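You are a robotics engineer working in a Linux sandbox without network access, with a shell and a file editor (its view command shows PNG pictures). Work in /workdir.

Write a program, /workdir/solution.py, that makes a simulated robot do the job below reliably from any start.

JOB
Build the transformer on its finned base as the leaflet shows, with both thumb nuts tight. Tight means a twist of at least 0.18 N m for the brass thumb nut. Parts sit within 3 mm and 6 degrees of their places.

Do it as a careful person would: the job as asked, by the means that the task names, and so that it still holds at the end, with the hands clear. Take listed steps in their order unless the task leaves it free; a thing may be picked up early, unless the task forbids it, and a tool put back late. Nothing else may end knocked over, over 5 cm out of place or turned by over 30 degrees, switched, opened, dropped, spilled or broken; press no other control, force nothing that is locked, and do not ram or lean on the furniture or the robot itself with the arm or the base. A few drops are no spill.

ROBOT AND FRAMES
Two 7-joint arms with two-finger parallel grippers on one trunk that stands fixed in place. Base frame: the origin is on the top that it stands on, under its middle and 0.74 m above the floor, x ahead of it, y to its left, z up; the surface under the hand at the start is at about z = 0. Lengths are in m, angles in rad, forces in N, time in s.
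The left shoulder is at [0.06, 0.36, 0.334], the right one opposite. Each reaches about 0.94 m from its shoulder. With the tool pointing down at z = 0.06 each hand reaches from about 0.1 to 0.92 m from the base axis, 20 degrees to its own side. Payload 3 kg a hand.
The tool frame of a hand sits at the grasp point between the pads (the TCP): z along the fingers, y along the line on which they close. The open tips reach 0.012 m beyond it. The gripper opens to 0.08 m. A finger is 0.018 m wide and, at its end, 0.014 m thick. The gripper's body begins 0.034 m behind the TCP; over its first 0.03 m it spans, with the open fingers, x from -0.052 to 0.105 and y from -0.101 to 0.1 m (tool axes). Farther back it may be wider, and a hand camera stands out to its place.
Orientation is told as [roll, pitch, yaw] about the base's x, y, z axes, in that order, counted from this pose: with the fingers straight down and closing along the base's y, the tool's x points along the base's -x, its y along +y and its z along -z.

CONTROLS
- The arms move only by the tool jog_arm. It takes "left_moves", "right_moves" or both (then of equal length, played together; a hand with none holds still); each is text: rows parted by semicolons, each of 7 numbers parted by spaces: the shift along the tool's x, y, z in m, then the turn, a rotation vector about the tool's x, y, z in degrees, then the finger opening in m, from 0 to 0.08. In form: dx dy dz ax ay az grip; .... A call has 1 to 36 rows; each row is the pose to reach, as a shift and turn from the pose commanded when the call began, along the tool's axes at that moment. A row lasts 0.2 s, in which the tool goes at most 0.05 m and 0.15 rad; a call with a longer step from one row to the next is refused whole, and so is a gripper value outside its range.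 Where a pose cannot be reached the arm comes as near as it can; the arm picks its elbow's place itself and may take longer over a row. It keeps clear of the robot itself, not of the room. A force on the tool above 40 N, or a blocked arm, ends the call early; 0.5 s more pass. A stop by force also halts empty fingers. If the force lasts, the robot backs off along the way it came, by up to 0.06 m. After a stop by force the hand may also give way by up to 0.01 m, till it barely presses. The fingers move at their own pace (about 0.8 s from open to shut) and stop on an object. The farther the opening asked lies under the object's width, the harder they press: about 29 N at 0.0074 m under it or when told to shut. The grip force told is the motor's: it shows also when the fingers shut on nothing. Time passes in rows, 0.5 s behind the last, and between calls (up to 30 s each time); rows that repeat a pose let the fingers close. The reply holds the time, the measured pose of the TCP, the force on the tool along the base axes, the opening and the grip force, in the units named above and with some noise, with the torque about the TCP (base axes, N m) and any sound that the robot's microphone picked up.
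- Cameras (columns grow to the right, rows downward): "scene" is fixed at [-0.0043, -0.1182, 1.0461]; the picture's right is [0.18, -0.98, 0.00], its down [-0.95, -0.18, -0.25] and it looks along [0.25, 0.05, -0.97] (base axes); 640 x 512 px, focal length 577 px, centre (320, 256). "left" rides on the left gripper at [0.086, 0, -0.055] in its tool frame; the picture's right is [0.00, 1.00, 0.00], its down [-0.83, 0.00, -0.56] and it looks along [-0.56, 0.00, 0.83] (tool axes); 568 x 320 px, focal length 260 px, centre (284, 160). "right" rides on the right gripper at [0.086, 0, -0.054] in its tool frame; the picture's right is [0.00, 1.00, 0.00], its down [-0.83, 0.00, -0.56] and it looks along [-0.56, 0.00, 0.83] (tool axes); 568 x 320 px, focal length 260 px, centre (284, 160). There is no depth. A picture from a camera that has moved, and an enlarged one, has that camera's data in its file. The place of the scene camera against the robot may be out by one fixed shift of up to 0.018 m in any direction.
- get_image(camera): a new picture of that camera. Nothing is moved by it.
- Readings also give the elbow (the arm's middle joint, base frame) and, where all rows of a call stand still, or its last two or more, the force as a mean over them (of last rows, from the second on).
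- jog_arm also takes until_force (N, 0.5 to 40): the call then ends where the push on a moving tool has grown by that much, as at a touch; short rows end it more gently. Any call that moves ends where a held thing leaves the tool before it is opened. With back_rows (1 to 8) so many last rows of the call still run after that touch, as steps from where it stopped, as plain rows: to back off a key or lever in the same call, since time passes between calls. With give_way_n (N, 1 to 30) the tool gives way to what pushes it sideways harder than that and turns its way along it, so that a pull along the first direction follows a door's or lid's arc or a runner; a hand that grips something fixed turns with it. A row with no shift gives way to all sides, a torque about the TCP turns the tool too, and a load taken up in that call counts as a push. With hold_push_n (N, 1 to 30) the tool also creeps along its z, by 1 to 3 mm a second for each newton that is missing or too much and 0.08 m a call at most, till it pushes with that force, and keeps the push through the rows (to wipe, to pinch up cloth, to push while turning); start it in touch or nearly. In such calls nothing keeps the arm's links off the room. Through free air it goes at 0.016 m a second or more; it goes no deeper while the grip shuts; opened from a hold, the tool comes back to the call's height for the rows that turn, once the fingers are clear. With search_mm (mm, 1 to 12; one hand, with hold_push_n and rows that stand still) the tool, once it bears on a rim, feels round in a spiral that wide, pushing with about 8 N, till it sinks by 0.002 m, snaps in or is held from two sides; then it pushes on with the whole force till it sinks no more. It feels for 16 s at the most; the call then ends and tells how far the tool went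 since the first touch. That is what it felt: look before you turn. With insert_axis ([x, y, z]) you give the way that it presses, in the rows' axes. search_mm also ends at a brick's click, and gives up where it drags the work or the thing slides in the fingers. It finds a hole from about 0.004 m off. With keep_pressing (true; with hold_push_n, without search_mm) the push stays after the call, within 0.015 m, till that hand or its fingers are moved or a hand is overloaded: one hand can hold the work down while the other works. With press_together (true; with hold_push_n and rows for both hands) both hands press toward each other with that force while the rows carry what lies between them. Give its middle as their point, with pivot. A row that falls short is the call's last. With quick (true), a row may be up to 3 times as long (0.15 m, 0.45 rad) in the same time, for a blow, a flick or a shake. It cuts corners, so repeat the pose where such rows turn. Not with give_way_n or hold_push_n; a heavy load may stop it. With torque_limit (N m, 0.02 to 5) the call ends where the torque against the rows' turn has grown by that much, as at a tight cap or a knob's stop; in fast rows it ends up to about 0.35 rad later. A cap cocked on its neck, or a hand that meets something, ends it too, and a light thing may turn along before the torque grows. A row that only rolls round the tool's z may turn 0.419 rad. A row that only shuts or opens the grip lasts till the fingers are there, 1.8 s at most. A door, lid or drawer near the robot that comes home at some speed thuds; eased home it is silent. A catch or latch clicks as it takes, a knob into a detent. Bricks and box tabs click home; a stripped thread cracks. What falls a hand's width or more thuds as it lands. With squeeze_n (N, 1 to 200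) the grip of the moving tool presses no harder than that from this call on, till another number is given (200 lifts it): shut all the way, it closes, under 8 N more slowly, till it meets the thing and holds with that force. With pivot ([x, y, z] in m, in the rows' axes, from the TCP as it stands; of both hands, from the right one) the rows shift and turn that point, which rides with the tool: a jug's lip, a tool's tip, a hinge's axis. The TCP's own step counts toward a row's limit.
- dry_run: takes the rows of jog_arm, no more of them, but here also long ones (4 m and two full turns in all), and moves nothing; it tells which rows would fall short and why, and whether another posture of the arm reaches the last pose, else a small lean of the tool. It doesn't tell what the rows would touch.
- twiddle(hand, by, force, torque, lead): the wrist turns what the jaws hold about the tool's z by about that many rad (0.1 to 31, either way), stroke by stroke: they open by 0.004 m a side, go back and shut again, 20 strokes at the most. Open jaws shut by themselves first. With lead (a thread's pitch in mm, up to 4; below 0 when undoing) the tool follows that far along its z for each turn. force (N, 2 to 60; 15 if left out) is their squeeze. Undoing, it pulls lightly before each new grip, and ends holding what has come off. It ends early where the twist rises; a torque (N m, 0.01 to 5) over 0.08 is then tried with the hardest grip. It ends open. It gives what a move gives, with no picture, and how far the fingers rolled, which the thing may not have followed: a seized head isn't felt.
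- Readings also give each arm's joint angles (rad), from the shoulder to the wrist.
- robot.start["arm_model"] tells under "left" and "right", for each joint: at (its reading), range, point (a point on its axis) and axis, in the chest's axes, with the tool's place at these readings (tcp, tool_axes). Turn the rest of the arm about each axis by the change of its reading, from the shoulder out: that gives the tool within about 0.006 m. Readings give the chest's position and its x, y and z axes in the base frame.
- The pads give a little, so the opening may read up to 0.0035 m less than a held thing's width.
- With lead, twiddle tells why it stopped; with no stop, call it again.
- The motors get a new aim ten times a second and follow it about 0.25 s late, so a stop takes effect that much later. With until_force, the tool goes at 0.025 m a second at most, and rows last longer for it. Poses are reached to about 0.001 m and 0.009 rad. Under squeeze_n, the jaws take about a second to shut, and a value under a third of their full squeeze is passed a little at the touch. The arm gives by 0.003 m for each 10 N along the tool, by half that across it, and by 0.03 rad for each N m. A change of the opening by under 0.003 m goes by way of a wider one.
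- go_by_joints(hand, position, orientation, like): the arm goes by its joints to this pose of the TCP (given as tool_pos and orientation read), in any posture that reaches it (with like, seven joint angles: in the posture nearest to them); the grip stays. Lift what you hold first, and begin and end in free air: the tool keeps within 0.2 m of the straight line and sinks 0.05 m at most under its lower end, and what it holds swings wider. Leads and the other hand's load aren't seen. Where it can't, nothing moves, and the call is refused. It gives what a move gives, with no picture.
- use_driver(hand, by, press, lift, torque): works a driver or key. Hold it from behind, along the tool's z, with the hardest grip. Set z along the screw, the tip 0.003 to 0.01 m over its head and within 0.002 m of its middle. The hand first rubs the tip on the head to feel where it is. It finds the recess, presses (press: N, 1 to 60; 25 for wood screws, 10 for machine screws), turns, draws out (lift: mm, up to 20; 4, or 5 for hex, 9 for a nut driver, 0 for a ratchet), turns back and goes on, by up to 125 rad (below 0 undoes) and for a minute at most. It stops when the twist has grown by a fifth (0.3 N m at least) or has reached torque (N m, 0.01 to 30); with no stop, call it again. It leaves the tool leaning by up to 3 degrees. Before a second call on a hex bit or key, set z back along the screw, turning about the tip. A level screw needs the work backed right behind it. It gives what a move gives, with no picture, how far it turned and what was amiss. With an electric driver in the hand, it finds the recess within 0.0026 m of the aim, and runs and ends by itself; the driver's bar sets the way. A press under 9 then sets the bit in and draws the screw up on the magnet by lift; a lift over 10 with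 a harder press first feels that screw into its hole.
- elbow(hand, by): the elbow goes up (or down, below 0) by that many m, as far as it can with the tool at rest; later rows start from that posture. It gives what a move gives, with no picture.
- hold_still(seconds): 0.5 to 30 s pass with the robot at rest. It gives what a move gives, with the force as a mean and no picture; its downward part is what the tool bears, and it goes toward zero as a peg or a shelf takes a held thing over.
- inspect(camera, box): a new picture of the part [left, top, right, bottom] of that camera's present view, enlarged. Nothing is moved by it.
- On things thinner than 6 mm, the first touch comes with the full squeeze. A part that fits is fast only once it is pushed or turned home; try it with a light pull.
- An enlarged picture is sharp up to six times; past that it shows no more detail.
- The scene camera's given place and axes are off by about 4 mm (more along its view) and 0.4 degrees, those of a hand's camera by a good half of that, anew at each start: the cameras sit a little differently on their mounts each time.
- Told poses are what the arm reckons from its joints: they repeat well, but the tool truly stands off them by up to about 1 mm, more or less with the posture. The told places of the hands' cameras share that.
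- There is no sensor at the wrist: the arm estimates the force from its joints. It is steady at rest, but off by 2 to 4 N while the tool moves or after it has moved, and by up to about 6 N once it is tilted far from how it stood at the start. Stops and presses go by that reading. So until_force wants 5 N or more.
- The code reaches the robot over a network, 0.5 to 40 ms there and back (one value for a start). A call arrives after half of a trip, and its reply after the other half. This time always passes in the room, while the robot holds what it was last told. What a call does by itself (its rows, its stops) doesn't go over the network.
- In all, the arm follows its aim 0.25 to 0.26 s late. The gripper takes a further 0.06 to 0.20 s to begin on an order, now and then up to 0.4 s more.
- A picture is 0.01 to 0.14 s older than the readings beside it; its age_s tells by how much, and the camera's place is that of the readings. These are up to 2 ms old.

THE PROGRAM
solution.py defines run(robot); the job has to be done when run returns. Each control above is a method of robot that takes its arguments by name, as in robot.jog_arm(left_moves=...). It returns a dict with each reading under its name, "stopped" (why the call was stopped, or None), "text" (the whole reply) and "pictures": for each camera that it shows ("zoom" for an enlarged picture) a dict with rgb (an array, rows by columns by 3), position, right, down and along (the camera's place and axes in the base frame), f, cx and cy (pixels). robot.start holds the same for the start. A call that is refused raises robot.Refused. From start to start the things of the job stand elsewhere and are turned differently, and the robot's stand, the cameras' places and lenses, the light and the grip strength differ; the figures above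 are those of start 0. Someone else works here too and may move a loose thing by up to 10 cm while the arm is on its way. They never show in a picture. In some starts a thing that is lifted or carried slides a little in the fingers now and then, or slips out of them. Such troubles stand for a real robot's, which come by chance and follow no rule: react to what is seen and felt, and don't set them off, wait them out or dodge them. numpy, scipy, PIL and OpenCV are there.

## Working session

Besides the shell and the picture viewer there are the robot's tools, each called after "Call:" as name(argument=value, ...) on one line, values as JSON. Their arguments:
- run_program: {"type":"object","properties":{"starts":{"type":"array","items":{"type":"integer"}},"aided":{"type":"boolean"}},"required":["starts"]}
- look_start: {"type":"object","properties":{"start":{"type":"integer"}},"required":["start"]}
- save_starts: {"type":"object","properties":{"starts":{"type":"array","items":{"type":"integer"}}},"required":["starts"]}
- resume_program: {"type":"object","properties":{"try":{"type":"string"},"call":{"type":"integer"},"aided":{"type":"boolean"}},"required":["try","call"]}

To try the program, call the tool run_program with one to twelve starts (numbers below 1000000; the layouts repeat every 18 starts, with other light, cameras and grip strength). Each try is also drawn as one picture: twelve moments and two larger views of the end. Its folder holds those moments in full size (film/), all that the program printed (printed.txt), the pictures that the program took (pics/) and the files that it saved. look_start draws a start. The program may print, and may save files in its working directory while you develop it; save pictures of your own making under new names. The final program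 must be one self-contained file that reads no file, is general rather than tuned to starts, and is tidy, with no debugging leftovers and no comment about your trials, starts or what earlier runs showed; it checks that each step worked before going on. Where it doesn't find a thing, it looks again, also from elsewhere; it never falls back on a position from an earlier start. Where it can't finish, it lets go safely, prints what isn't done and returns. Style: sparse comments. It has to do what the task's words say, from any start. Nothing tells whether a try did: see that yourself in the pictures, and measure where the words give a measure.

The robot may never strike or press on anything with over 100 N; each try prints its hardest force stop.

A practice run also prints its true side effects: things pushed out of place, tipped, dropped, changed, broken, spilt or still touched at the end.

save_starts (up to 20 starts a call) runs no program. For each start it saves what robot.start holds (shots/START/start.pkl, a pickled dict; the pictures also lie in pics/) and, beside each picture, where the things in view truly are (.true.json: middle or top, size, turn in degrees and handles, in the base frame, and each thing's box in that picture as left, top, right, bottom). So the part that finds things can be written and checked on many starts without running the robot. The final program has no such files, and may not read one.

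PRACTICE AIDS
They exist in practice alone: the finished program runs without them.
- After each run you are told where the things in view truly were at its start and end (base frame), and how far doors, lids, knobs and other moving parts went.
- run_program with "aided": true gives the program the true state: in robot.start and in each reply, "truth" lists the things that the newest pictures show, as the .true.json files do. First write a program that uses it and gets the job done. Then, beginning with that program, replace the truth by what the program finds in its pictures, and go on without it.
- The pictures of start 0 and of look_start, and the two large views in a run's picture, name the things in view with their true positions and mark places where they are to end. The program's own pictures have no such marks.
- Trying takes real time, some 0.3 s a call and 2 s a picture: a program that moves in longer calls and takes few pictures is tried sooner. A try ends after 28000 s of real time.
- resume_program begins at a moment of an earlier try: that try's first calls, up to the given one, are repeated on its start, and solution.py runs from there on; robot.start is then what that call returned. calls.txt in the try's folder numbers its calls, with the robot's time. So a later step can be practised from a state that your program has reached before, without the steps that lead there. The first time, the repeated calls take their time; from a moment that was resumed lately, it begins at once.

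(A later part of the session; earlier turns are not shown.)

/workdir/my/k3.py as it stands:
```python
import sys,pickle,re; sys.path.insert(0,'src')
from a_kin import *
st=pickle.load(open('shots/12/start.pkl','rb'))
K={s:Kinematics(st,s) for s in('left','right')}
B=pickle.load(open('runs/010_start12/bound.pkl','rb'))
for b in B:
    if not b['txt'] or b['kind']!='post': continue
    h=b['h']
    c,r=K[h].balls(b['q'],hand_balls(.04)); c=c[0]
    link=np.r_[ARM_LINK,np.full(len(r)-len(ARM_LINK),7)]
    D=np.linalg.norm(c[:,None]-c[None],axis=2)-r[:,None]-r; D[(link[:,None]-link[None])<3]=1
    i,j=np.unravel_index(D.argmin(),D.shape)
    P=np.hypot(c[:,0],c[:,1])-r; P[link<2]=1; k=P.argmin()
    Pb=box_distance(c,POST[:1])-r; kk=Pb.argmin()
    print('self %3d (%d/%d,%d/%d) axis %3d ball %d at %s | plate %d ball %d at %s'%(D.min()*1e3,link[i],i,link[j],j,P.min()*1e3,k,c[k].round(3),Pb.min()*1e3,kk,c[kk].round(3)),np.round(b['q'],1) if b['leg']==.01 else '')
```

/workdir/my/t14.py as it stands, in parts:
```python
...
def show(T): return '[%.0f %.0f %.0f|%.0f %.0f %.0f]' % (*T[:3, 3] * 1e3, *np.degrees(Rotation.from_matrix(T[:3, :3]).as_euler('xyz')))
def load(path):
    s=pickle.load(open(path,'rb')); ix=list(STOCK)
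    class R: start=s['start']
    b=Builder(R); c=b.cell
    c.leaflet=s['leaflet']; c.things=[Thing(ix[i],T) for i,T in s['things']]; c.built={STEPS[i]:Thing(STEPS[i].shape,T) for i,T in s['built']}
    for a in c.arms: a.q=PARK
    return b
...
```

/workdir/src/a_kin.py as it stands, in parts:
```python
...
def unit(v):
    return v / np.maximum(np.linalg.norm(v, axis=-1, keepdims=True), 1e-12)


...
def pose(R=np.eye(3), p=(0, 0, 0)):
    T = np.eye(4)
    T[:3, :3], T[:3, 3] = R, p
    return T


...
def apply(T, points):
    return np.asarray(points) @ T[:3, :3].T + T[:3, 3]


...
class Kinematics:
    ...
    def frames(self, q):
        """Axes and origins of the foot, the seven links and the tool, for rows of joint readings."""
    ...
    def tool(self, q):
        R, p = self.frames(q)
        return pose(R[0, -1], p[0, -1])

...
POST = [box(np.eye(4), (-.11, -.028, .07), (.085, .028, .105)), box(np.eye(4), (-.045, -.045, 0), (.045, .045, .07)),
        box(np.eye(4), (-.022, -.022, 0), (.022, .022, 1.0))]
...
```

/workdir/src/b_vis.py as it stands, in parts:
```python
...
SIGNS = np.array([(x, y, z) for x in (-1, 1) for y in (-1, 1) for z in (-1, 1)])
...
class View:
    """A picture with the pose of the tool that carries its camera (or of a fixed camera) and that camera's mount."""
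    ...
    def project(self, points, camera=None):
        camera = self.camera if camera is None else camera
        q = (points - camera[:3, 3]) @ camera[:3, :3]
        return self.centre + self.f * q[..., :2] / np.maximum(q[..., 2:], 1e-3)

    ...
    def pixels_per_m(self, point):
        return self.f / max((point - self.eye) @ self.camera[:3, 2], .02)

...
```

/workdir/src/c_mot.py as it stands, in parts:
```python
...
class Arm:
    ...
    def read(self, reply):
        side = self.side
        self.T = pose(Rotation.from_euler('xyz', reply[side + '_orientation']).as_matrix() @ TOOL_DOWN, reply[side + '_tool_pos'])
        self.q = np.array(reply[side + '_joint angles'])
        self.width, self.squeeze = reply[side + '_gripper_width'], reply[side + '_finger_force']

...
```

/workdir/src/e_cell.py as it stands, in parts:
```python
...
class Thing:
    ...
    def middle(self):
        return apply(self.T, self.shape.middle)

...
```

```bash
cd /workdir && ls runs | head -60 | tr '\n' ' '; echo; ls runs/010_start12; OMP_NUM_THREADS=1 python3 my/k3.py | head -70; sed -n '/^def run/,$p' runs/010_start12/solution.py | head -80
```

```text
002_start1 003_start0 004_start2 004_start6 005_start0 006_start8 007_start5 008_start5 009_start12 010_start12 011_start6 012_start0 012_start13 013_start1 013_start2 013_start3 013_start4 013_start5 013_start6 013_start7 013_start8 014_start10 014_start11 014_start12 014_start14 014_start15 014_start16 014_start17 014_start9 015_start9 016_start9 017_start9 018_start9 019_start9 020_start0 020_start12 021_start0 021_start12 022_start12 023_start12 024_start12 025_start0 025_start12 025_start4 026_start12 027_start0 027_start12 027_start4 028_start12 029_start12 030_start12 031_start0 031_start1 031_start2 031_start3 031_start4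 031_start5 031_start6 031_start7 032_start0 
bound.pkl
calls.txt
film
film.png
pics
printed.txt
solution.py
self  45 (4/27,1/12) axis  21 ball 56 at [ 0.003 -0.034  0.132] | plate -22 ball 69 at [0.058 0.014 0.083] 
self  51 (4/27,1/12) axis  18 ball 32 at [0.064 0.003 0.307] | plate -10 ball 39 at [ 0.073 -0.011  0.116] 
self  47 (7/50,4/29) axis  18 ball 32 at [ 0.04  -0.05   0.302] | plate -25 ball 60 at [0.062 0.007 0.087] 
self  36 (4/27,1/12) axis  21 ball 44 at [ 0.003 -0.048  0.148] | plate -9 ball 39 at [ 0.076 -0.027  0.117] 
self  46 (4/27,1/12) axis  16 ball 32 at [ 0.062 -0.01   0.309] | plate -9 ball 61 at [ 0.04  -0.025  0.072] 
self  40 (4/27,1/12) axis  17 ball 32 at [ 0.062 -0.011  0.312] | plate -9 ball 58 at [0.083 0.007 0.075] 
self  56 (7/50,4/28) axis   2 ball 32 at [0.038 0.029 0.296] | plate -16 ball 53 at [0.044 0.016 0.102] 
self  53 (7/44,4/29) axis  33 ball 49 at [0.034 0.049 0.136] | plate -22 ball 39 at [0.078 0.023 0.105] 
self  59 (7/50,4/28) axis  22 ball 35 at [ 0.015 -0.042  0.116] | plate -3 ball 35 at [ 0.015 -0.042  0.116] 
self  46 (4/27,1/12) axis  29 ball 43 at [ 0.042 -0.03   0.102] | plate -19 ball 43 at [ 0.042 -0.03   0.102] 
self  49 (7/50,4/29) axis  15 ball 32 at [0.062 0.003 0.312] | plate -12 ball 58 at [ 0.047 -0.02   0.075] 
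self  67 (7/50,4/28) axis  -7 ball 32 at [ 0.029 -0.026  0.288] | plate -21 ball 53 at [ 0.058 -0.006  0.097] 
self  40 (4/27,0/9) axis  22 ball 44 at [ 0.038 -0.031  0.152] | plate -22 ball 63 at [0.054 0.004 0.091] 
self  73 (7/55,4/29) axis   5 ball 32 at [0.052 0.002 0.295] | plate -19 ball 39 at [0.083 0.022 0.107] 
self  51 (7/50,4/29) axis  16 ball 44 at [0.024 0.035 0.126] | plate -4 ball 51 at [0.094 0.02  0.08 ] 
self  47 (7/50,4/29) axis  22 ball 44 at [ 0.047 -0.015  0.15 ] | plate -21 ball 63 at [0.07  0.016 0.089] 
self  61 (7/44,4/28) axis  22 ball 50 at [ 0.024 -0.042  0.138] | plate -19 ball 40 at [ 0.078 -0.03   0.107] 
self  62 (5/30,1/12) axis 118 ball 57 at [0.141 0.019 0.205] | plate 91 ball 57 at [0.141 0.019 0.205] [ 2.  -0.7 -1.2  3.  -1.1  0.8 -3.5]
self  50 (7/44,4/29) axis 124 ball 50 at [0.149 0.025 0.236] | plate 99 ball 43 at [0.154 0.018 0.205] [ 1.8 -0.5 -0.9  3.  -1.2  0.6 -1.6]
self  51 (5/30,1/12) axis 154 ball 50 at [0.176 0.04  0.268] | plate 125 ball 65 at [0.177 0.089 0.178] [ 2.  -1.1 -1.1  3.  -1.1  1.1 -1.3]
self  51 (5/30,1/12) axis 133 ball 57 at [0.151 0.039 0.269] | plate 148 ball 68 at [0.146 0.132 0.203] [ 2.  -1.4 -1.1  3.  -1.1  1.4 -3. ]
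self  73 (7/55,4/29) axis  16 ball 44 at [0.02  0.038 0.133] | plate -18 ball 51 at [0.08  0.001 0.086] 
def run(robot):
    d=Dev(robot); st=robot.start
    K={s:Kinematics(st,s) for s in('left','right')}
    rng=np.random.default_rng(0); out=[]
    for a in K: d.move(a,d.pose(a)[0]*[1,1,0]+[0,0,.4])
    def go(h,q):
        T=K[h].tool(q); e=Rot.from_matrix(T[:3,:3]@R0).as_euler('xyz')
        try: d.r=robot.go_by_joints(hand=h,position=T[:3,3].tolist(),orientation=e.tolist(),like=list(map(float,q)))
        except robot.Refused as ex: print('REF',str(ex)[:200]); return False
        print('go dq',np.abs(np.array(d.r[h+'_joint angles'])-q).max().round(2),d.r['time'],d.r['stopped']); return True
    def best(h,T,other,near=None):
        Q=K[h].postures(T)
        if not len(Q): return None
        c,r=K[h].balls(Q,hand_balls(.04))
        g=np.minimum(body_gap(c,r,other),(c[:,6:,2]-r[6:]).min(1)+.03)
        s=np.minimum(g,.08)+.03*np.minimum(K[h].slack(Q),.3)-.02*(Q[:,1]<0)*(np.abs(Q[:,2])>1.5)
        if near is not None: s=s-.2*np.abs(Q-near).max(1)
        return Q[s.argmax()] if g[s.argmax()]>.035 else None
    for h,o,s in (('right','left',-1),('left','right',1)):
        go(o,[-.6,-.3,0,2.2,0,1.2,-.6]); go(o,[-1.8,-.3,0,2.2,0,1.2,-.6])
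        c,r=K[o].balls(d.r[o+'_joint angles'],hand_balls(.08)); other=(c[0],r)
        d.grip[h]=.04
        n=0
        while n<36:
            kind=['own','post','other'][n%3]
            C=np.array({'own':[.06,s*.36],'post':[0,0],'other':[.06,-s*.36]}[kind])
            az={'own':s*rng.uniform(.5,1.4),'post':rng.uniform(-.3,1.)*s,'other':s*rng.uniform(.7,1.1)}[kind]
            z=rng.uniform(.025,.06) if kind=='own' else rng.uniform(.05,.07)
            u=np.array([np.cos(az),np.sin(az),0]); P=np.r_[C,z]+u*(.25 if kind=='own' else .215)
            yaw=rng.uniform(-PI,PI); pitch=rng.uniform(0,.6)*(np.cos(yaw-az)<0)
            T=tool_pose(P,yaw,pitch)
            if kind!='own' and P[0]>.2: P[0]=.2; T=tool_pose(P,yaw,pitch)
            q=best(h,T,other)
            if q is None: continue
            qh=best(h,shift(z=.15)@T,other,q)
            if qh is None: continue
            n+=1
            if not go(h,qh): continue
            P0=d.pose(h)[0]
            for tgt,step in ((T[:3,3],.01),(T[:3,3]-u*.18,.006)):
                d.move(h,tgt,T[:3,:3],step=step,hold=0)
                txt=[l for l in d.r['text'].split('\n') if 'short' in l or 'meet' in l]; print(kind,txt,d.r['stopped'])
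                out.append(dict(h=h,q=d.r[h+'_joint angles'],qo=d.r[o+'_joint angles'],txt=txt,kind=kind,stopped=d.r['stopped'],plan=q,leg=step))
                if txt: break
            if step<.01: d.move(h,T[:3,3],T[:3,:3],step=.03)
            d.move(h,P0,T[:3,:3],step=.03)
            go(h,[0,-.3,0,2.2,0,1.2,-.3]) 
        go(h,[0,-.3,0,2.2,0,1.2,-.3]); go(o,[0,-.3,0,2.2,0,1.2,-.3])
    pickle.dump(out,open('bound.pkl','wb')); print('.'*2100)
```

```bash
cd /workdir && OMP_NUM_THREADS=1 python3 - <<'EOF'
exec(open('my/t14.py').read().split("if __name__")[0])
import glob
seen={}
for d in sorted(glob.glob('runs/03[0-9]_start*')):
    n=int(d.split('start')[1])%18
    if os.path.exists(d+'/state0.pkl'):
        try: b=load(d+'/state0.pkl')
        except Exception as e: continue
        if len(b.cell.things)==8: seen[n]=(d,b)
for n in sorted(seen):
    d,b=seen[n]
    print(n,d[5:],'L(%.0f %.0f %.0f)'%(*b.cell.leaflet[:2,3]*1e3,np.degrees(np.arctan2(b.cell.leaflet[1,0],b.cell.leaflet[0,0]))),' '.join('%s(%.0f %.0f)'%(t.shape.name[:2],*t.middle[:2]*1e3) for t in b.cell.things))
EOF
```

```text
0 032_start0 L(420 -43 4) ba(261 -129) ye(262 292) bl(245 -31) co(247 162) co(315 -275) nu(105 -98) cl(215 -516) nu(323 -414)
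1 036_start19 L(482 -33 -6) ba(157 -118) bl(404 240) cl(359 -306) co(189 60) co(399 -189) nu(394 -77) nu(234 -348) ye(415 92)
2 032_start2 L(478 138 1) ba(368 175) ye(240 69) bl(209 272) cl(355 31) co(400 299) co(318 -109) nu(236 -136) nu(395 -172)
4 032_start4 L(494 15 5) ba(254 -136) ye(210 56) bl(310 282) cl(489 -268) co(412 24) co(409 -133) nu(410 -32) nu(320 -365)
5 036_start23 L(460 -100 9) ba(244 234) ye(240 -62) bl(502 207) co(357 298) co(391 -135) nu(285 -222) nu(308 -398) cl(434 -411)
6 036_start24 L(416 24 1) ba(262 140) ye(150 138) co(353 -3) co(311 -179) nu(384 -264) nu(265 -13) bl(129 233) cl(142 -157)
7 036_start25 L(366 66 -7) ba(193 65) ye(223 234) co(227 -61) bl(7 96) cl(52 -166) co(141 -90) nu(426 -210) nu(297 -454)
8 036_start26 L(458 209 3) ba(336 169) ye(374 327) bl(255 355) cl(183 19) co(341 481) co(294 -21) nu(358 -163) nu(329 47)
9 036_start27 L(493 37 -8) ba(196 -88) ye(344 125) bl(455 345) cl(307 -265) co(339 29) co(323 -179) nu(372 -55) nu(427 -15)
11 036_start29 L(432 134 -2) ba(311 18) ye(283 200) bl(176 84) co(370 134) co(315 -125) nu(331 -222) nu(247 -249) cl(82 -156)
12 036_start30 L(474 65 3) ba(358 24) ye(299 181) bl(244 318) cl(303 -261) co(252 -46) co(316 -181) nu(511 -195) nu(356 -104)
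13 036_start31 L(464 142 6) ba(271 35) ye(325 290) bl(309 388) co(410 -180) co(186 173) nu(180 -103) nu(387 -29) cl(136 -236)
15 036_start33 L(494 -53 5) ba(236 -17) ye(218 263) bl(511 239) cl(287 -182) co(389 -213) nu(413 -54) nu(174 -253) co(114 127)
16 036_start34 L(499 91 -5) ba(283 105) ye(153 151) bl(349 385) cl(206 -210) co(343 246) co(332 -134) nu(219 -74) nu(472 -193)
17 036_start35 L(471 -42 19) ba(262 59) ye(176 195) bl(303 206) co(212 401) co(311 -125) nu(313 -225) nu(208 -110) cl(113 -249)
```

```bash
cd /workdir && python3 - <<'EOF'
import cv2,numpy as np,glob
fs=sorted(glob.glob('runs/035_start10/pics/*.png'))
print(len(fs),fs[:30])
ims=[cv2.imread(f) for f in fs if 'zoom' not in f][:8]
ims=[cv2.resize(i,(640,360)) for i in ims]
while len(ims)%2: ims.append(ims[0]*0)
cv2.imwrite('my/a.png',np.vstack([np.hstack(ims[i:i+2]) for i in range(0,len(ims),2)]))
EOF
```

```text
21 ['runs/035_start10/pics/000_left.png', 'runs/035_start10/pics/000_right.png', 'runs/035_start10/pics/000_scene.png', 'runs/035_start10/pics/006_left.png', 'runs/035_start10/pics/007_left.png', 'runs/035_start10/pics/008_zoom.png', 'runs/035_start10/pics/009_zoom.png', 'runs/035_start10/pics/010_zoom.png', 'runs/035_start10/pics/011_zoom.png', 'runs/035_start10/pics/012_zoom.png', 'runs/035_start10/pics/013_zoom.png', 'runs/035_start10/pics/014_zoom.png', 'runs/035_start10/pics/015_zoom.png', 'runs/035_start10/pics/018_left.png', 'runs/035_start10/pics/019_zoom.png', 'runs/035_start10/pics/020_zoom.png', 'runs/035_start10/pics/027_right.png', 'runs/035_start10/pics/028_zoom.png', 'runs/035_start10/pics/030_right.png', 'runs/035_start10/pics/031_zoom.png', 'runs/035_start10/pics/032_zoom.png']
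```

View /workdir/my/a.png

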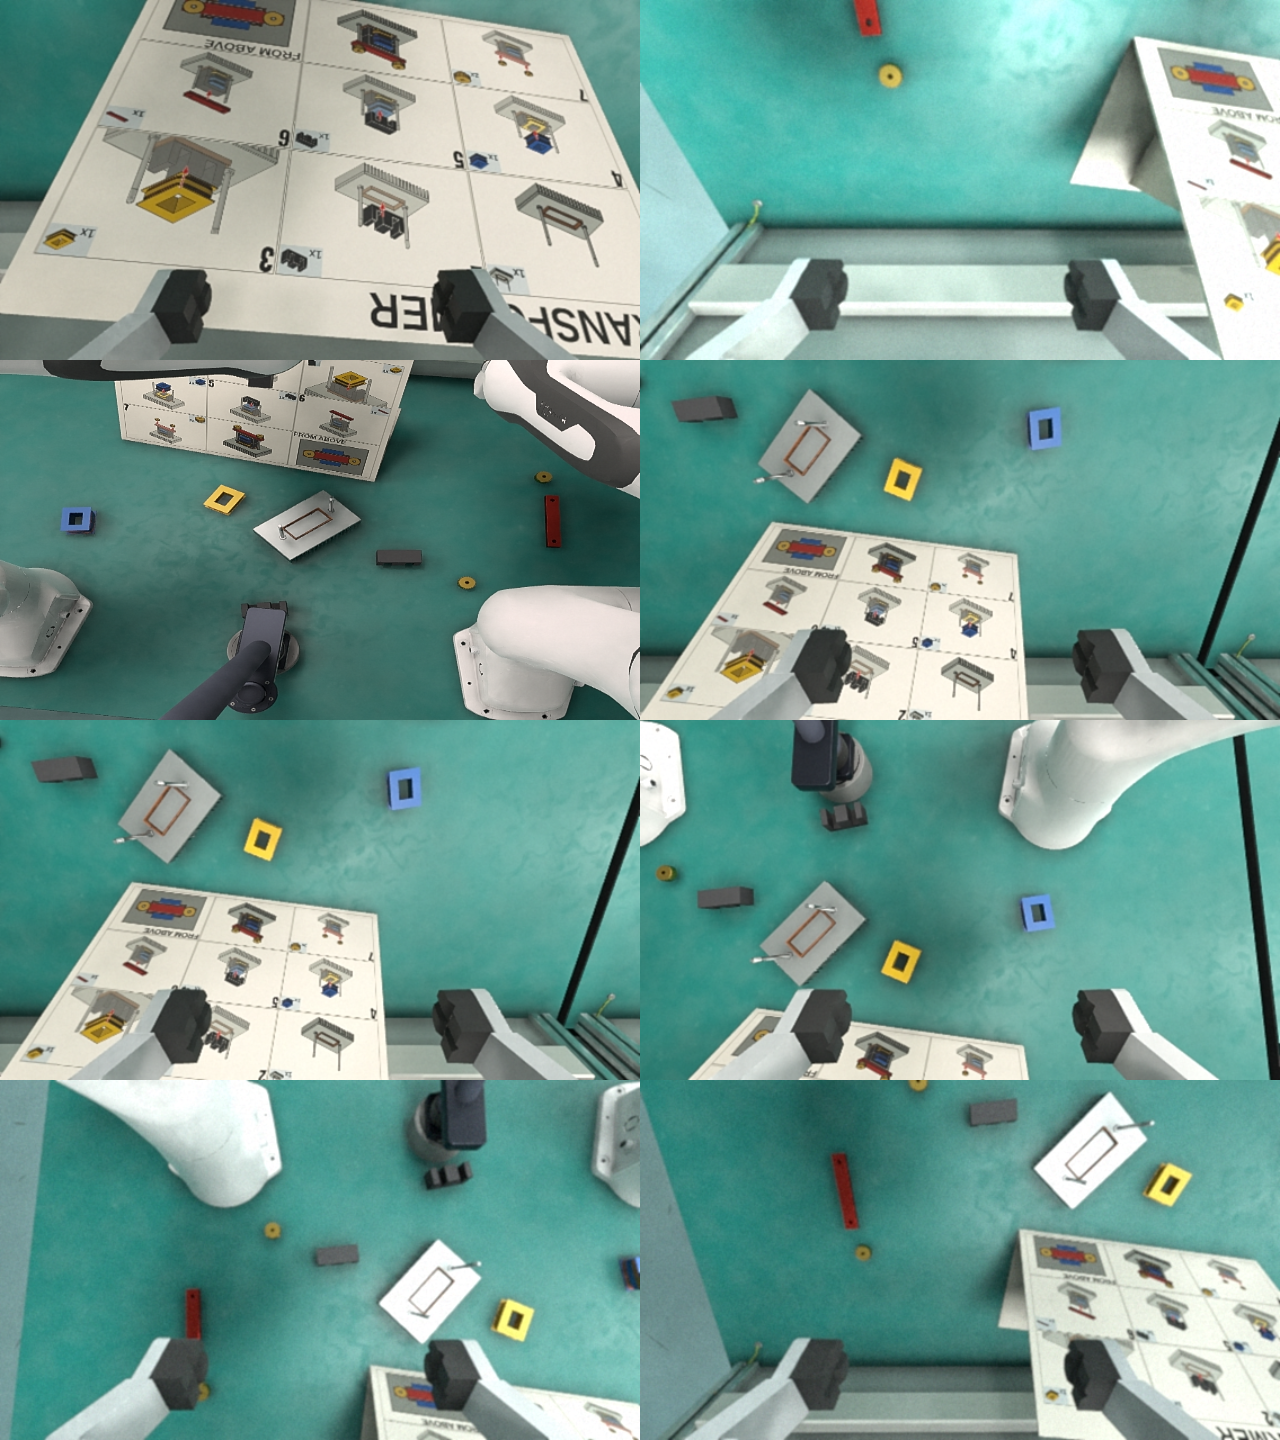

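```bash
cd /workdir && cat > my/t19.py <<'EOF'
exec(open('my/t14.py').read().split("if __name__")[0])
import glob
def viewof(f):
    j=json.load(open(f[:-4]+'.json')); j=j.get('camera',j) if isinstance(j.get('camera'),dict) else j
    rgb=cv2.imread(f)[:,:,::-1]
    pic=dict(rgb=rgb,f=j['f'],cx=j['cx'],cy=j['cy'])
    return View(pic,pose(np.c_[j['right'],j['down'],j['along']],j['position']))
def crop(v,boxes,c=(0.02,0,.06),m=.13,S=420):
    uv=v.project(np.array(c)); h=m*v.pixels_per_m(np.array(c)); k=S/2/h
    M=np.array([[k,0,S/2-uv[0]*k],[0,k,S/2-uv[1]*k]])
    im=cv2.warpAffine(np.ascontiguousarray(v.rgb[:,:,::-1]),M,(S,S),flags=cv2.INTER_CUBIC)
    im=np.clip(255*(im/255.)**.7,0,255).astype(np.uint8)
    for B,half in boxes:
        p=v.project(apply(B,SIGNS*half))*k+M[:,2]
        for i in range(8):
            for j in range(i):
                if np.abs(SIGNS[i]-SIGNS[j]).sum()==2 and np.abs(p[[i,j]]).max()<5000: cv2.line(im,tuple(map(int,p[i])),tuple(map(int,p[j])),(0,255,255),1)
    return im
if __name__=='__main__':
    print(open('runs/035_start10/pics/018_left.json').read())
    c=np.array([0.02,0,.06]); found=[]
    for f in glob.glob('runs/03[2-6]_start*/pics/*_left.png')+glob.glob('runs/03[2-6]_start*/pics/*_right.png'):
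        j=json.load(open(f[:-4]+'.json'))
        P=np.array(j['position']); q=np.c_[j['right'],j['down'],j['along']].T@(c-P)
        if q[2]>.05:
            u=j['f']*q[:2]/q[2]+[j['cx'],j['cy']]
            if 50<u[0]<518 and 40<u[1]<200: found.append((np.linalg.norm(q),f,unit(P-c)))
    found.sort(key=lambda x:x[0]); pick=[]
    for d,f,u in found:
        if all(u@w<.96 for _,_,w in pick): pick.append((d,f,u))
    pick=pick[:9]; print(*pick,sep='\n')
    ims=[crop(viewof(f),POST[:2]) for _,f,_ in pick]
    while len(ims)%3: ims.append(ims[0]*0)
    cv2.imwrite('my/a.png',np.vstack([np.hstack(ims[i:i+3]) for i in range(0,len(ims),3)]))
EOF
OMP_NUM_THREADS=1 python3 my/t19.py
```

```text
{"position": [0.2693, 0.2005, 0.4788], "right": [0.0012, 1.0, 0.0008], "down": [0.9944, -0.0011, -0.1059], "along": [-0.1059, 0.0009, -0.9944], "f": 259.8, "cx": 284.0, "cy": 160.0, "age_s": 0.028}
(np.float64(0.25148795746023667), 'runs/036_start33/pics/246_left.png', array([ 0.592, -0.019,  0.806]))
(np.float64(0.2733385967410987), 'runs/036_start26/pics/197_right.png', array([0.656, 0.674, 0.341]))
(np.float64(0.5270297251642093), 'runs/035_start10/pics/018_left.png', array([0.473, 0.38 , 0.795]))
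(np.float64(0.527894551433091), 'runs/036_start19/pics/024_right.png', array([ 0.472, -0.377,  0.797]))
(np.float64(0.5653879631546471), 'runs/036_start25/pics/303_right.png', array([-0.405,  0.223,  0.886]))
```

View /workdir/my/a.png

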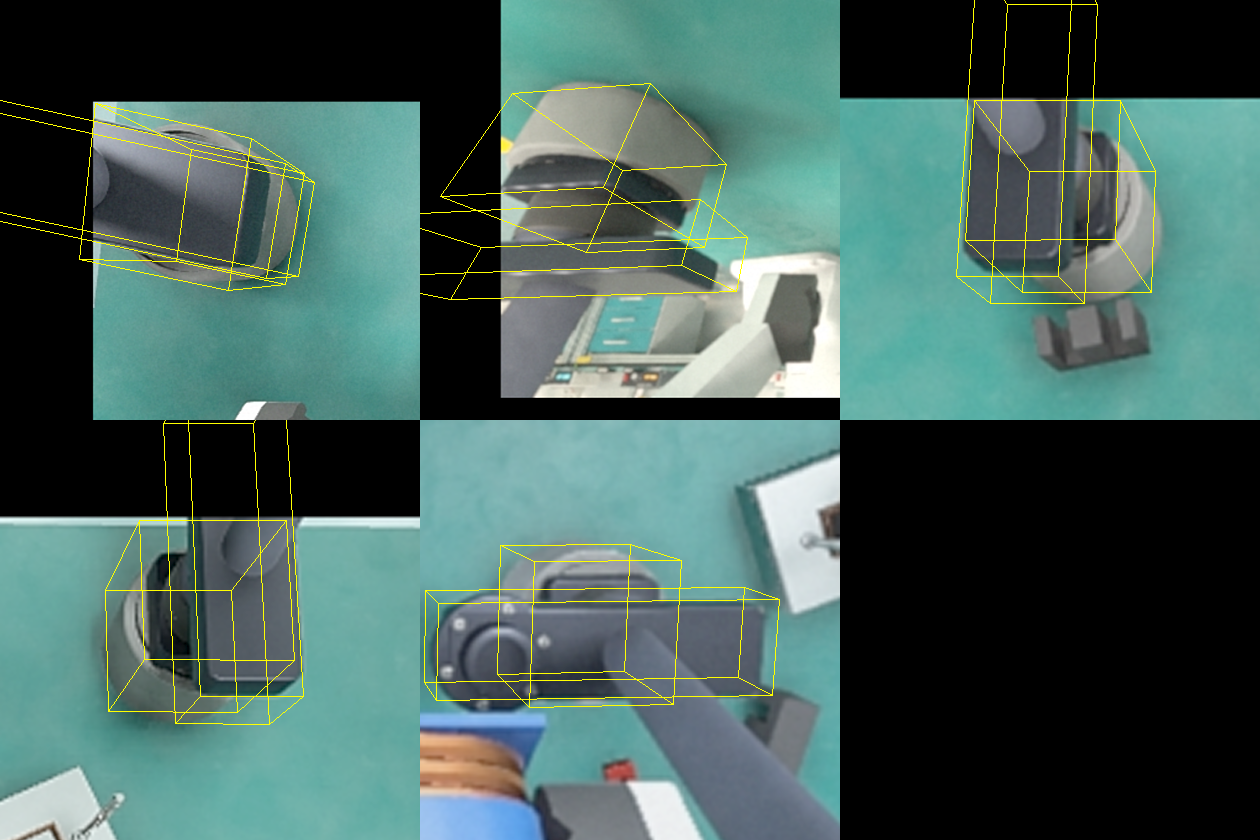

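```bash
cd /workdir && for r in 25 19; do n=$(grep -n "40 N\|above 40\|blocked" runs/036_start$r/dev.txt | head -1 | cut -d: -f1); echo == $r $n; sed -n "$((n-16)),$((n+14))p" runs/036_start$r/dev.txt | cut -c1-330; done; grep -n "TEXT" runs/036_start19/dev.txt | cut -c1-400
```

```text
== 25 348
[316 512s] >> plan clamp bar
[316 512s] << plan ('left', '[51.8 -166.0 0.1|-0.0 -0.0 103.4]', 'tool', '[53.0 -170.9 13.5|0.0 0.0 -76.6]', 0.06, 0.64, ('[200.0 -100.0 0.0|-0.0 -0.0 -166.6]', 'tool', '[204.9 -98.8 13.4|0.0 0.0 13.4]')) cpu 2.3
[316 512s] >> pick 
[325 530s]   recognise#105 clamp bar [  52. -166.    5.] [50.7 -164.1 -0.3|0.0 0.2 103.3]
[325 530s]   fit#106 refit clamp bar share 0.99 n 192 d [2.1 0.6 -0.3|0.0 0.2 -0.1] 
[326 532s] left jog_arm move<pick  p [  52.2 -167.8   48. ] err [0.4 1.1 -0.1|0.1 0.1 -0.2] w 44.0 ff 0.0 F [ 2.4 -0.3  0.9]  
[327 532s]   fit#107 refit clamp bar share 0.88 n 200 d [0.1 -0.1 -0.8|-0.0 0.3 0.1] 
[328 533s] left jog_arm move<pick  p [  51.5 -169.1   30.9] err [-0.4 -0.3 0.3|0.1 0.1 -0.3] w 44.0 ff 0.0 F [ 1.6  0.2 -0.5]  
[329 535s] left jog_arm pick<g {'until_force': 8} p [  52.2 -168.8   13. ] err [0.3 -0.0 0.4|-0.2 -0.2 0.2] w 44.0 ff 0.0 F [ 0.5 -0.7 -0.6]  
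[330 536s] left jog_arm set_grip<grab {'squeeze_n': 200} p [  52.1 -168.9   12.3] err [-0.1 -0.1 -0.7|0.0 0.0 0.0] w 19.6 ff 21.4 F [-0.1  0.5 -0.7]  
[331 538s] left jog_arm pick<g  p [  52.2 -168.8   72.7] err [0.3 -0.1 0.4|-0.1 -0.0 0.0] w 19.6 ff 21.1 F [ 1.7  1.3 -0.6]  
[332 538s]   fit#108 check_load clamp bar share 0.91 n 128 d [0.2 0.3 1.3|0.0 -0.3 -0.1] 
[332 538s] >> lay_down 
[334 540s]   fit#109 check_load clamp bar share 0.88 n 129 d [0.0 0.0 0.0|0.1 -0.0 -0.0] 
[335 542s] left jog_arm move<lay_down  p [204.5 -98.5  24.9] err [-0.6 -0.0 0.4|0.0 0.2 -0.1] w 19.6 ff 20.9 F [ 0.   1.8 -1. ]  
[336 544s] left jog_arm lay_down<g {'until_force': 6} p [204.5 -98.8  12.5] err [0.0 -0.3 0.4|0.0 0.0 0.0] w 19.6 ff 21.1 F [ 0.6  1.9 -1.6]  
[337 545s] left jog_arm set_grip<let_go  p [204.5 -98.9  12.4] err [0.0 -0.1 -0.1|-0.1 -0.0 -0.0] w 33.7 ff 0.2 F [0.2 0.3 0. ] stopped in row 1 (left hand): the force on the tool passed its limit at 40 N (the readings are from after the  
[337 545s] TEXT time: 544.9 | left joints allow a turn about the tool's z of: [5.934, -1.222] | stops so far: 1, the hardest at 40 N | stopped in row 1 (left hand): the force on the tool passed its limit at 40 N (the readings are from after the stop); the commanded pose is now the measured one
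[338 547s] left jog_arm lay_down<g  p [204.7 -98.5 162.7] err [0.4 0.7 0.3|0.0 0.0 0.0] w 33.7 ff 0.1 F [ 1.3  0.4 -1.2]  
[339 547s]   recognise#110 clamp bar [ 200. -100.    5.] [199.9 -99.7 -1.5|0.0 -0.1 13.3]
[339 547s]   fit#111 refit clamp bar share 0.98 n 190 d [0.0 -0.4 -1.5|-0.0 0.1 -0.0] 
[339 547s] >> plan clamp bar
[339 547s] !! plan no way to take hold of it
[339 547s] >> recover clamp bar 
[340 549s] left jog_arm set_grip<recover  p [204.7 -98.5 162.5] err [0.0 0.0 -0.2|0.1 0.0 0.0] w 45.5 ff 0.0 F [ 1.1  0.5 -1.4]  
[341 549s] >> plan clamp bar
[341 549s] !! plan no way to take hold of it
[341 549s] >> recover clamp bar 
[342 550s] left jog_arm set_grip<recover  p [204.7 -98.5 162.5] err [0.0 0.0 0.0|0.0 0.0 0.0] w 57.3 ff 0.1 F [ 1.5  0.2 -1.3]  
[343 550s] >> plan clamp bar
[343 550s] !! plan no way to take hold of it
== 19 176
[157 178s] left jog_arm move<set_in  p [ 160.8 -119.6  139.2] err [0.1 0.8 -3.5|0.0 0.3 -0.1] w 40.9 ff 0.1 F [-1.5  0.4  0.7]  
[157 178s] >> verify upper core
[158 178s]   fit#71 refit base share 0.94 n 546 d [-0.0 0.3 -2.7|-0.0 -0.0 -0.0] 
[158 178s]   fit#72 locate core share 0.89 n 131 d [0.8 -0.2 -1.0|-0.3 1.8 -0.7] 
[159 179s] left jog_arm move<withdraw  p [ 160.6 -119.6  169.2] err [-0.2 0.0 0.2|0.1 0.1 0.1] w 40.9 ff 0.0 F [-2.8  0.   0.8]  
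[159 179s] VERIFY [0.8 -0.2 -1.0|-0.3 1.8 -0.7]
[159 179s] STATE state4 159
[159 179s] >> plan clamp bar
[159 179s] << plan ('left', '[359.0 -305.7 0.0|0.0 0.0 113.4]', 'tool', '[359.0 -305.7 13.5|0.0 0.0 113.4]', 0.14, 3.51, None) cpu 0.1
[159 179s] >> pick 
[163 183s]   recognise#73 clamp bar [ 359. -306.    5.] [362.1 -308.9 -1.9|0.0 -0.1 113.7]
[163 183s]   fit#74 refit clamp bar share 0.93 n 190 d [-4.2 -1.6 -1.9|0.0 -0.1 0.3] 
[164 184s] left jog_arm move<pick  p [ 362.9 -309.2   46.5] err [0.8 -0.3 -0.1|0.0 -0.4 -0.3] w 43.9 ff 0.0 F [-1.6  1.   1.2]  
[165 184s]   fit#75 refit clamp bar share 0.92 n 200 d [-0.0 0.2 -2.3|-0.0 -0.4 -0.1] 
[166 186s] left jog_arm move<pick  p [ 362.7 -308.5   29.1] err [0.8 0.6 -0.1|-0.1 -0.2 0.2] w 43.9 ff 0.1 F [-1.2 -0.8  1.7]  
[167 187s] left jog_arm pick<g {'until_force': 8} p [ 361.1 -308.9   12.5] err [-0.8 0.2 1.3|-0.1 -0.0 0.2] w 43.9 ff 0.1 F [-1.9  0.2  3.9]  
[168 188s] left jog_arm set_grip<grab {'squeeze_n': 200} p [ 361.1 -309.1   12.6] err [0.0 -0.2 0.1|0.0 0.0 0.0] w 19.4 ff 34.7 F [-0.3  0.6  1.8] stopped in row 1 (left hand): the force on the tool passed its limit at 40 N (the readings are from after the  
[168 188s] TEXT time: 188.3 | left joints allow a turn about the tool's z of: [0.873, -5.411] | stops so far: 1, the hardest at 40 N | stopped in row 1 (left hand): the force on the tool passed its limit at 40 N (the readings are from after the stop); the commanded pose is now the measured one
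[169 190s] left jog_arm pick<g  p [ 361.6 -308.6  153. ] err [0.6 0.3 0.4|0.1 0.2 -0.0] w 19.0 ff 35.0 F [-0.6  0.7 -0.4]  
[170 190s]   fit#76 check_load clamp bar share 0.64 n 147 d [3.3 -0.2 -7.3|0.1 0.1 0.5] 
[170 190s]   fit#77 check_load clamp bar share 0.73 n 138 d [0.2 -0.4 -2.4|0.1 -2.0 0.2] 
[170 190s] >> insert left clamp bar
[174 197s]   fit#78 refit base share 0.93 n 295 d [0.1 -1.4 -2.1|-0.2 -0.1 -0.3] 
[175 197s]   fit#79 check_load clamp bar share 0.74 n 137 d [-0.5 -0.1 0.5|0.1 0.1 -0.0] 
[176 199s] left jog_arm move<line_up  p [ 160.6 -120.5  137.7] err [-0.1 0.3 -0.4|0.1 0.1 0.4] w 19.0 ff 35.0 F [-0.8  0.3  0.8]  
[177 199s]   fit#80 refit base share 0.95 n 270 d [-0.1 -0.1 -2.1|-0.1 -0.1 -0.0] 
[177 199s]   fit#81 check_load clamp bar share 0.84 n 137 d [0.1 0.1 -0.2|-0.0 0.1 0.0] 
[178 201s] left jog_arm insert<g {'until_force': 6} p [ 160.9 -121.   122.1] err [0.4 -0.5 0.4|0.0 -0.3 -0.2] w 19.0 ff 34.7 F [-1.  -0.6  1.9]  
[179 204s] left jog_arm insert<g {'hold_push_n': np.float64(11.566666666666668), 'give_way_n': 2} p [ 160.8 -121.2  111. ] err [-0.1 -0.2 -11.1|-0.3 -0.1 0.0] w 18.8 ff 34.7 F [-1.   1.3  8.4]  
[180 204s]   fit#82 refit base share 0.89 n 248 d [-0.3 0.0 -2.0|-0.0 -0.1 0.1] 
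[180 204s]   fit#83 check_load clamp bar share 0.75 n 122 d [0.0 0.0 -0.1|-0.0 -0.6 0.2] 
177:[168 188s] TEXT time: 188.3 | left joints allow a turn about the tool's z of: [0.873, -5.411] | stops so far: 1, the hardest at 40 N | stopped in row 1 (left hand): the force on the tool passed its limit at 40 N (the readings are from after the stop); the commanded pose is now the measured one
```

```bash
cd /workdir && cp -r src src_old3 && OMP_NUM_THREADS=1 python3 - <<'EOF'
exec(open('my/t14.py').read().split("if __name__")[0])
b=load('runs/036_start23/state0.pkl'); c=b.cell; L=c.arms[0]
for q in ([-1.3,-.6,0,2.4,0,1.2,0],[-1.3,-.3,0,2.1,0,1.2,0],[-1.3,-.2,0,2.0,0,1.3,0],[-1.3,-.3,0,2.2,0,1.1,0],[-1.3,-.25,0,2.0,0,1.5,0]):
    R,p=L.kin.frames(np.array(q)); print(q,show(L.kin.tool(np.array(q))),'elbow',p[0,4],'wrist',p[0,5])
EOF
```

```text
[-1.3, -0.6, 0, 2.4, 0, 1.2, 0] [167 744 442|-180 8 -106] elbow [0.031 0.254 0.642] wrist [0.136 0.632 0.635]
[-1.3, -0.3, 0, 2.1, 0, 1.2, 0] [192 836 461|-180 8 -106] elbow [0.056 0.346 0.66 ] wrist [0.161 0.724 0.654]
[-1.3, -0.2, 0, 2.0, 0, 1.3, 0] [196 849 450|-180 2 -106] elbow [0.065 0.377 0.66 ] wrist [0.17  0.756 0.653]
[-1.3, -0.3, 0, 2.2, 0, 1.1, 0] [192 834 422|-180 8 -106] elbow [0.056 0.346 0.66 ] wrist [0.161 0.722 0.614]
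[-1.3, -0.25, 0, 2.0, 0, 1.5, 0] [183 803 458|-180 -6 -106] elbow [0.061 0.362 0.661] wrist [0.166 0.74  0.674]
```

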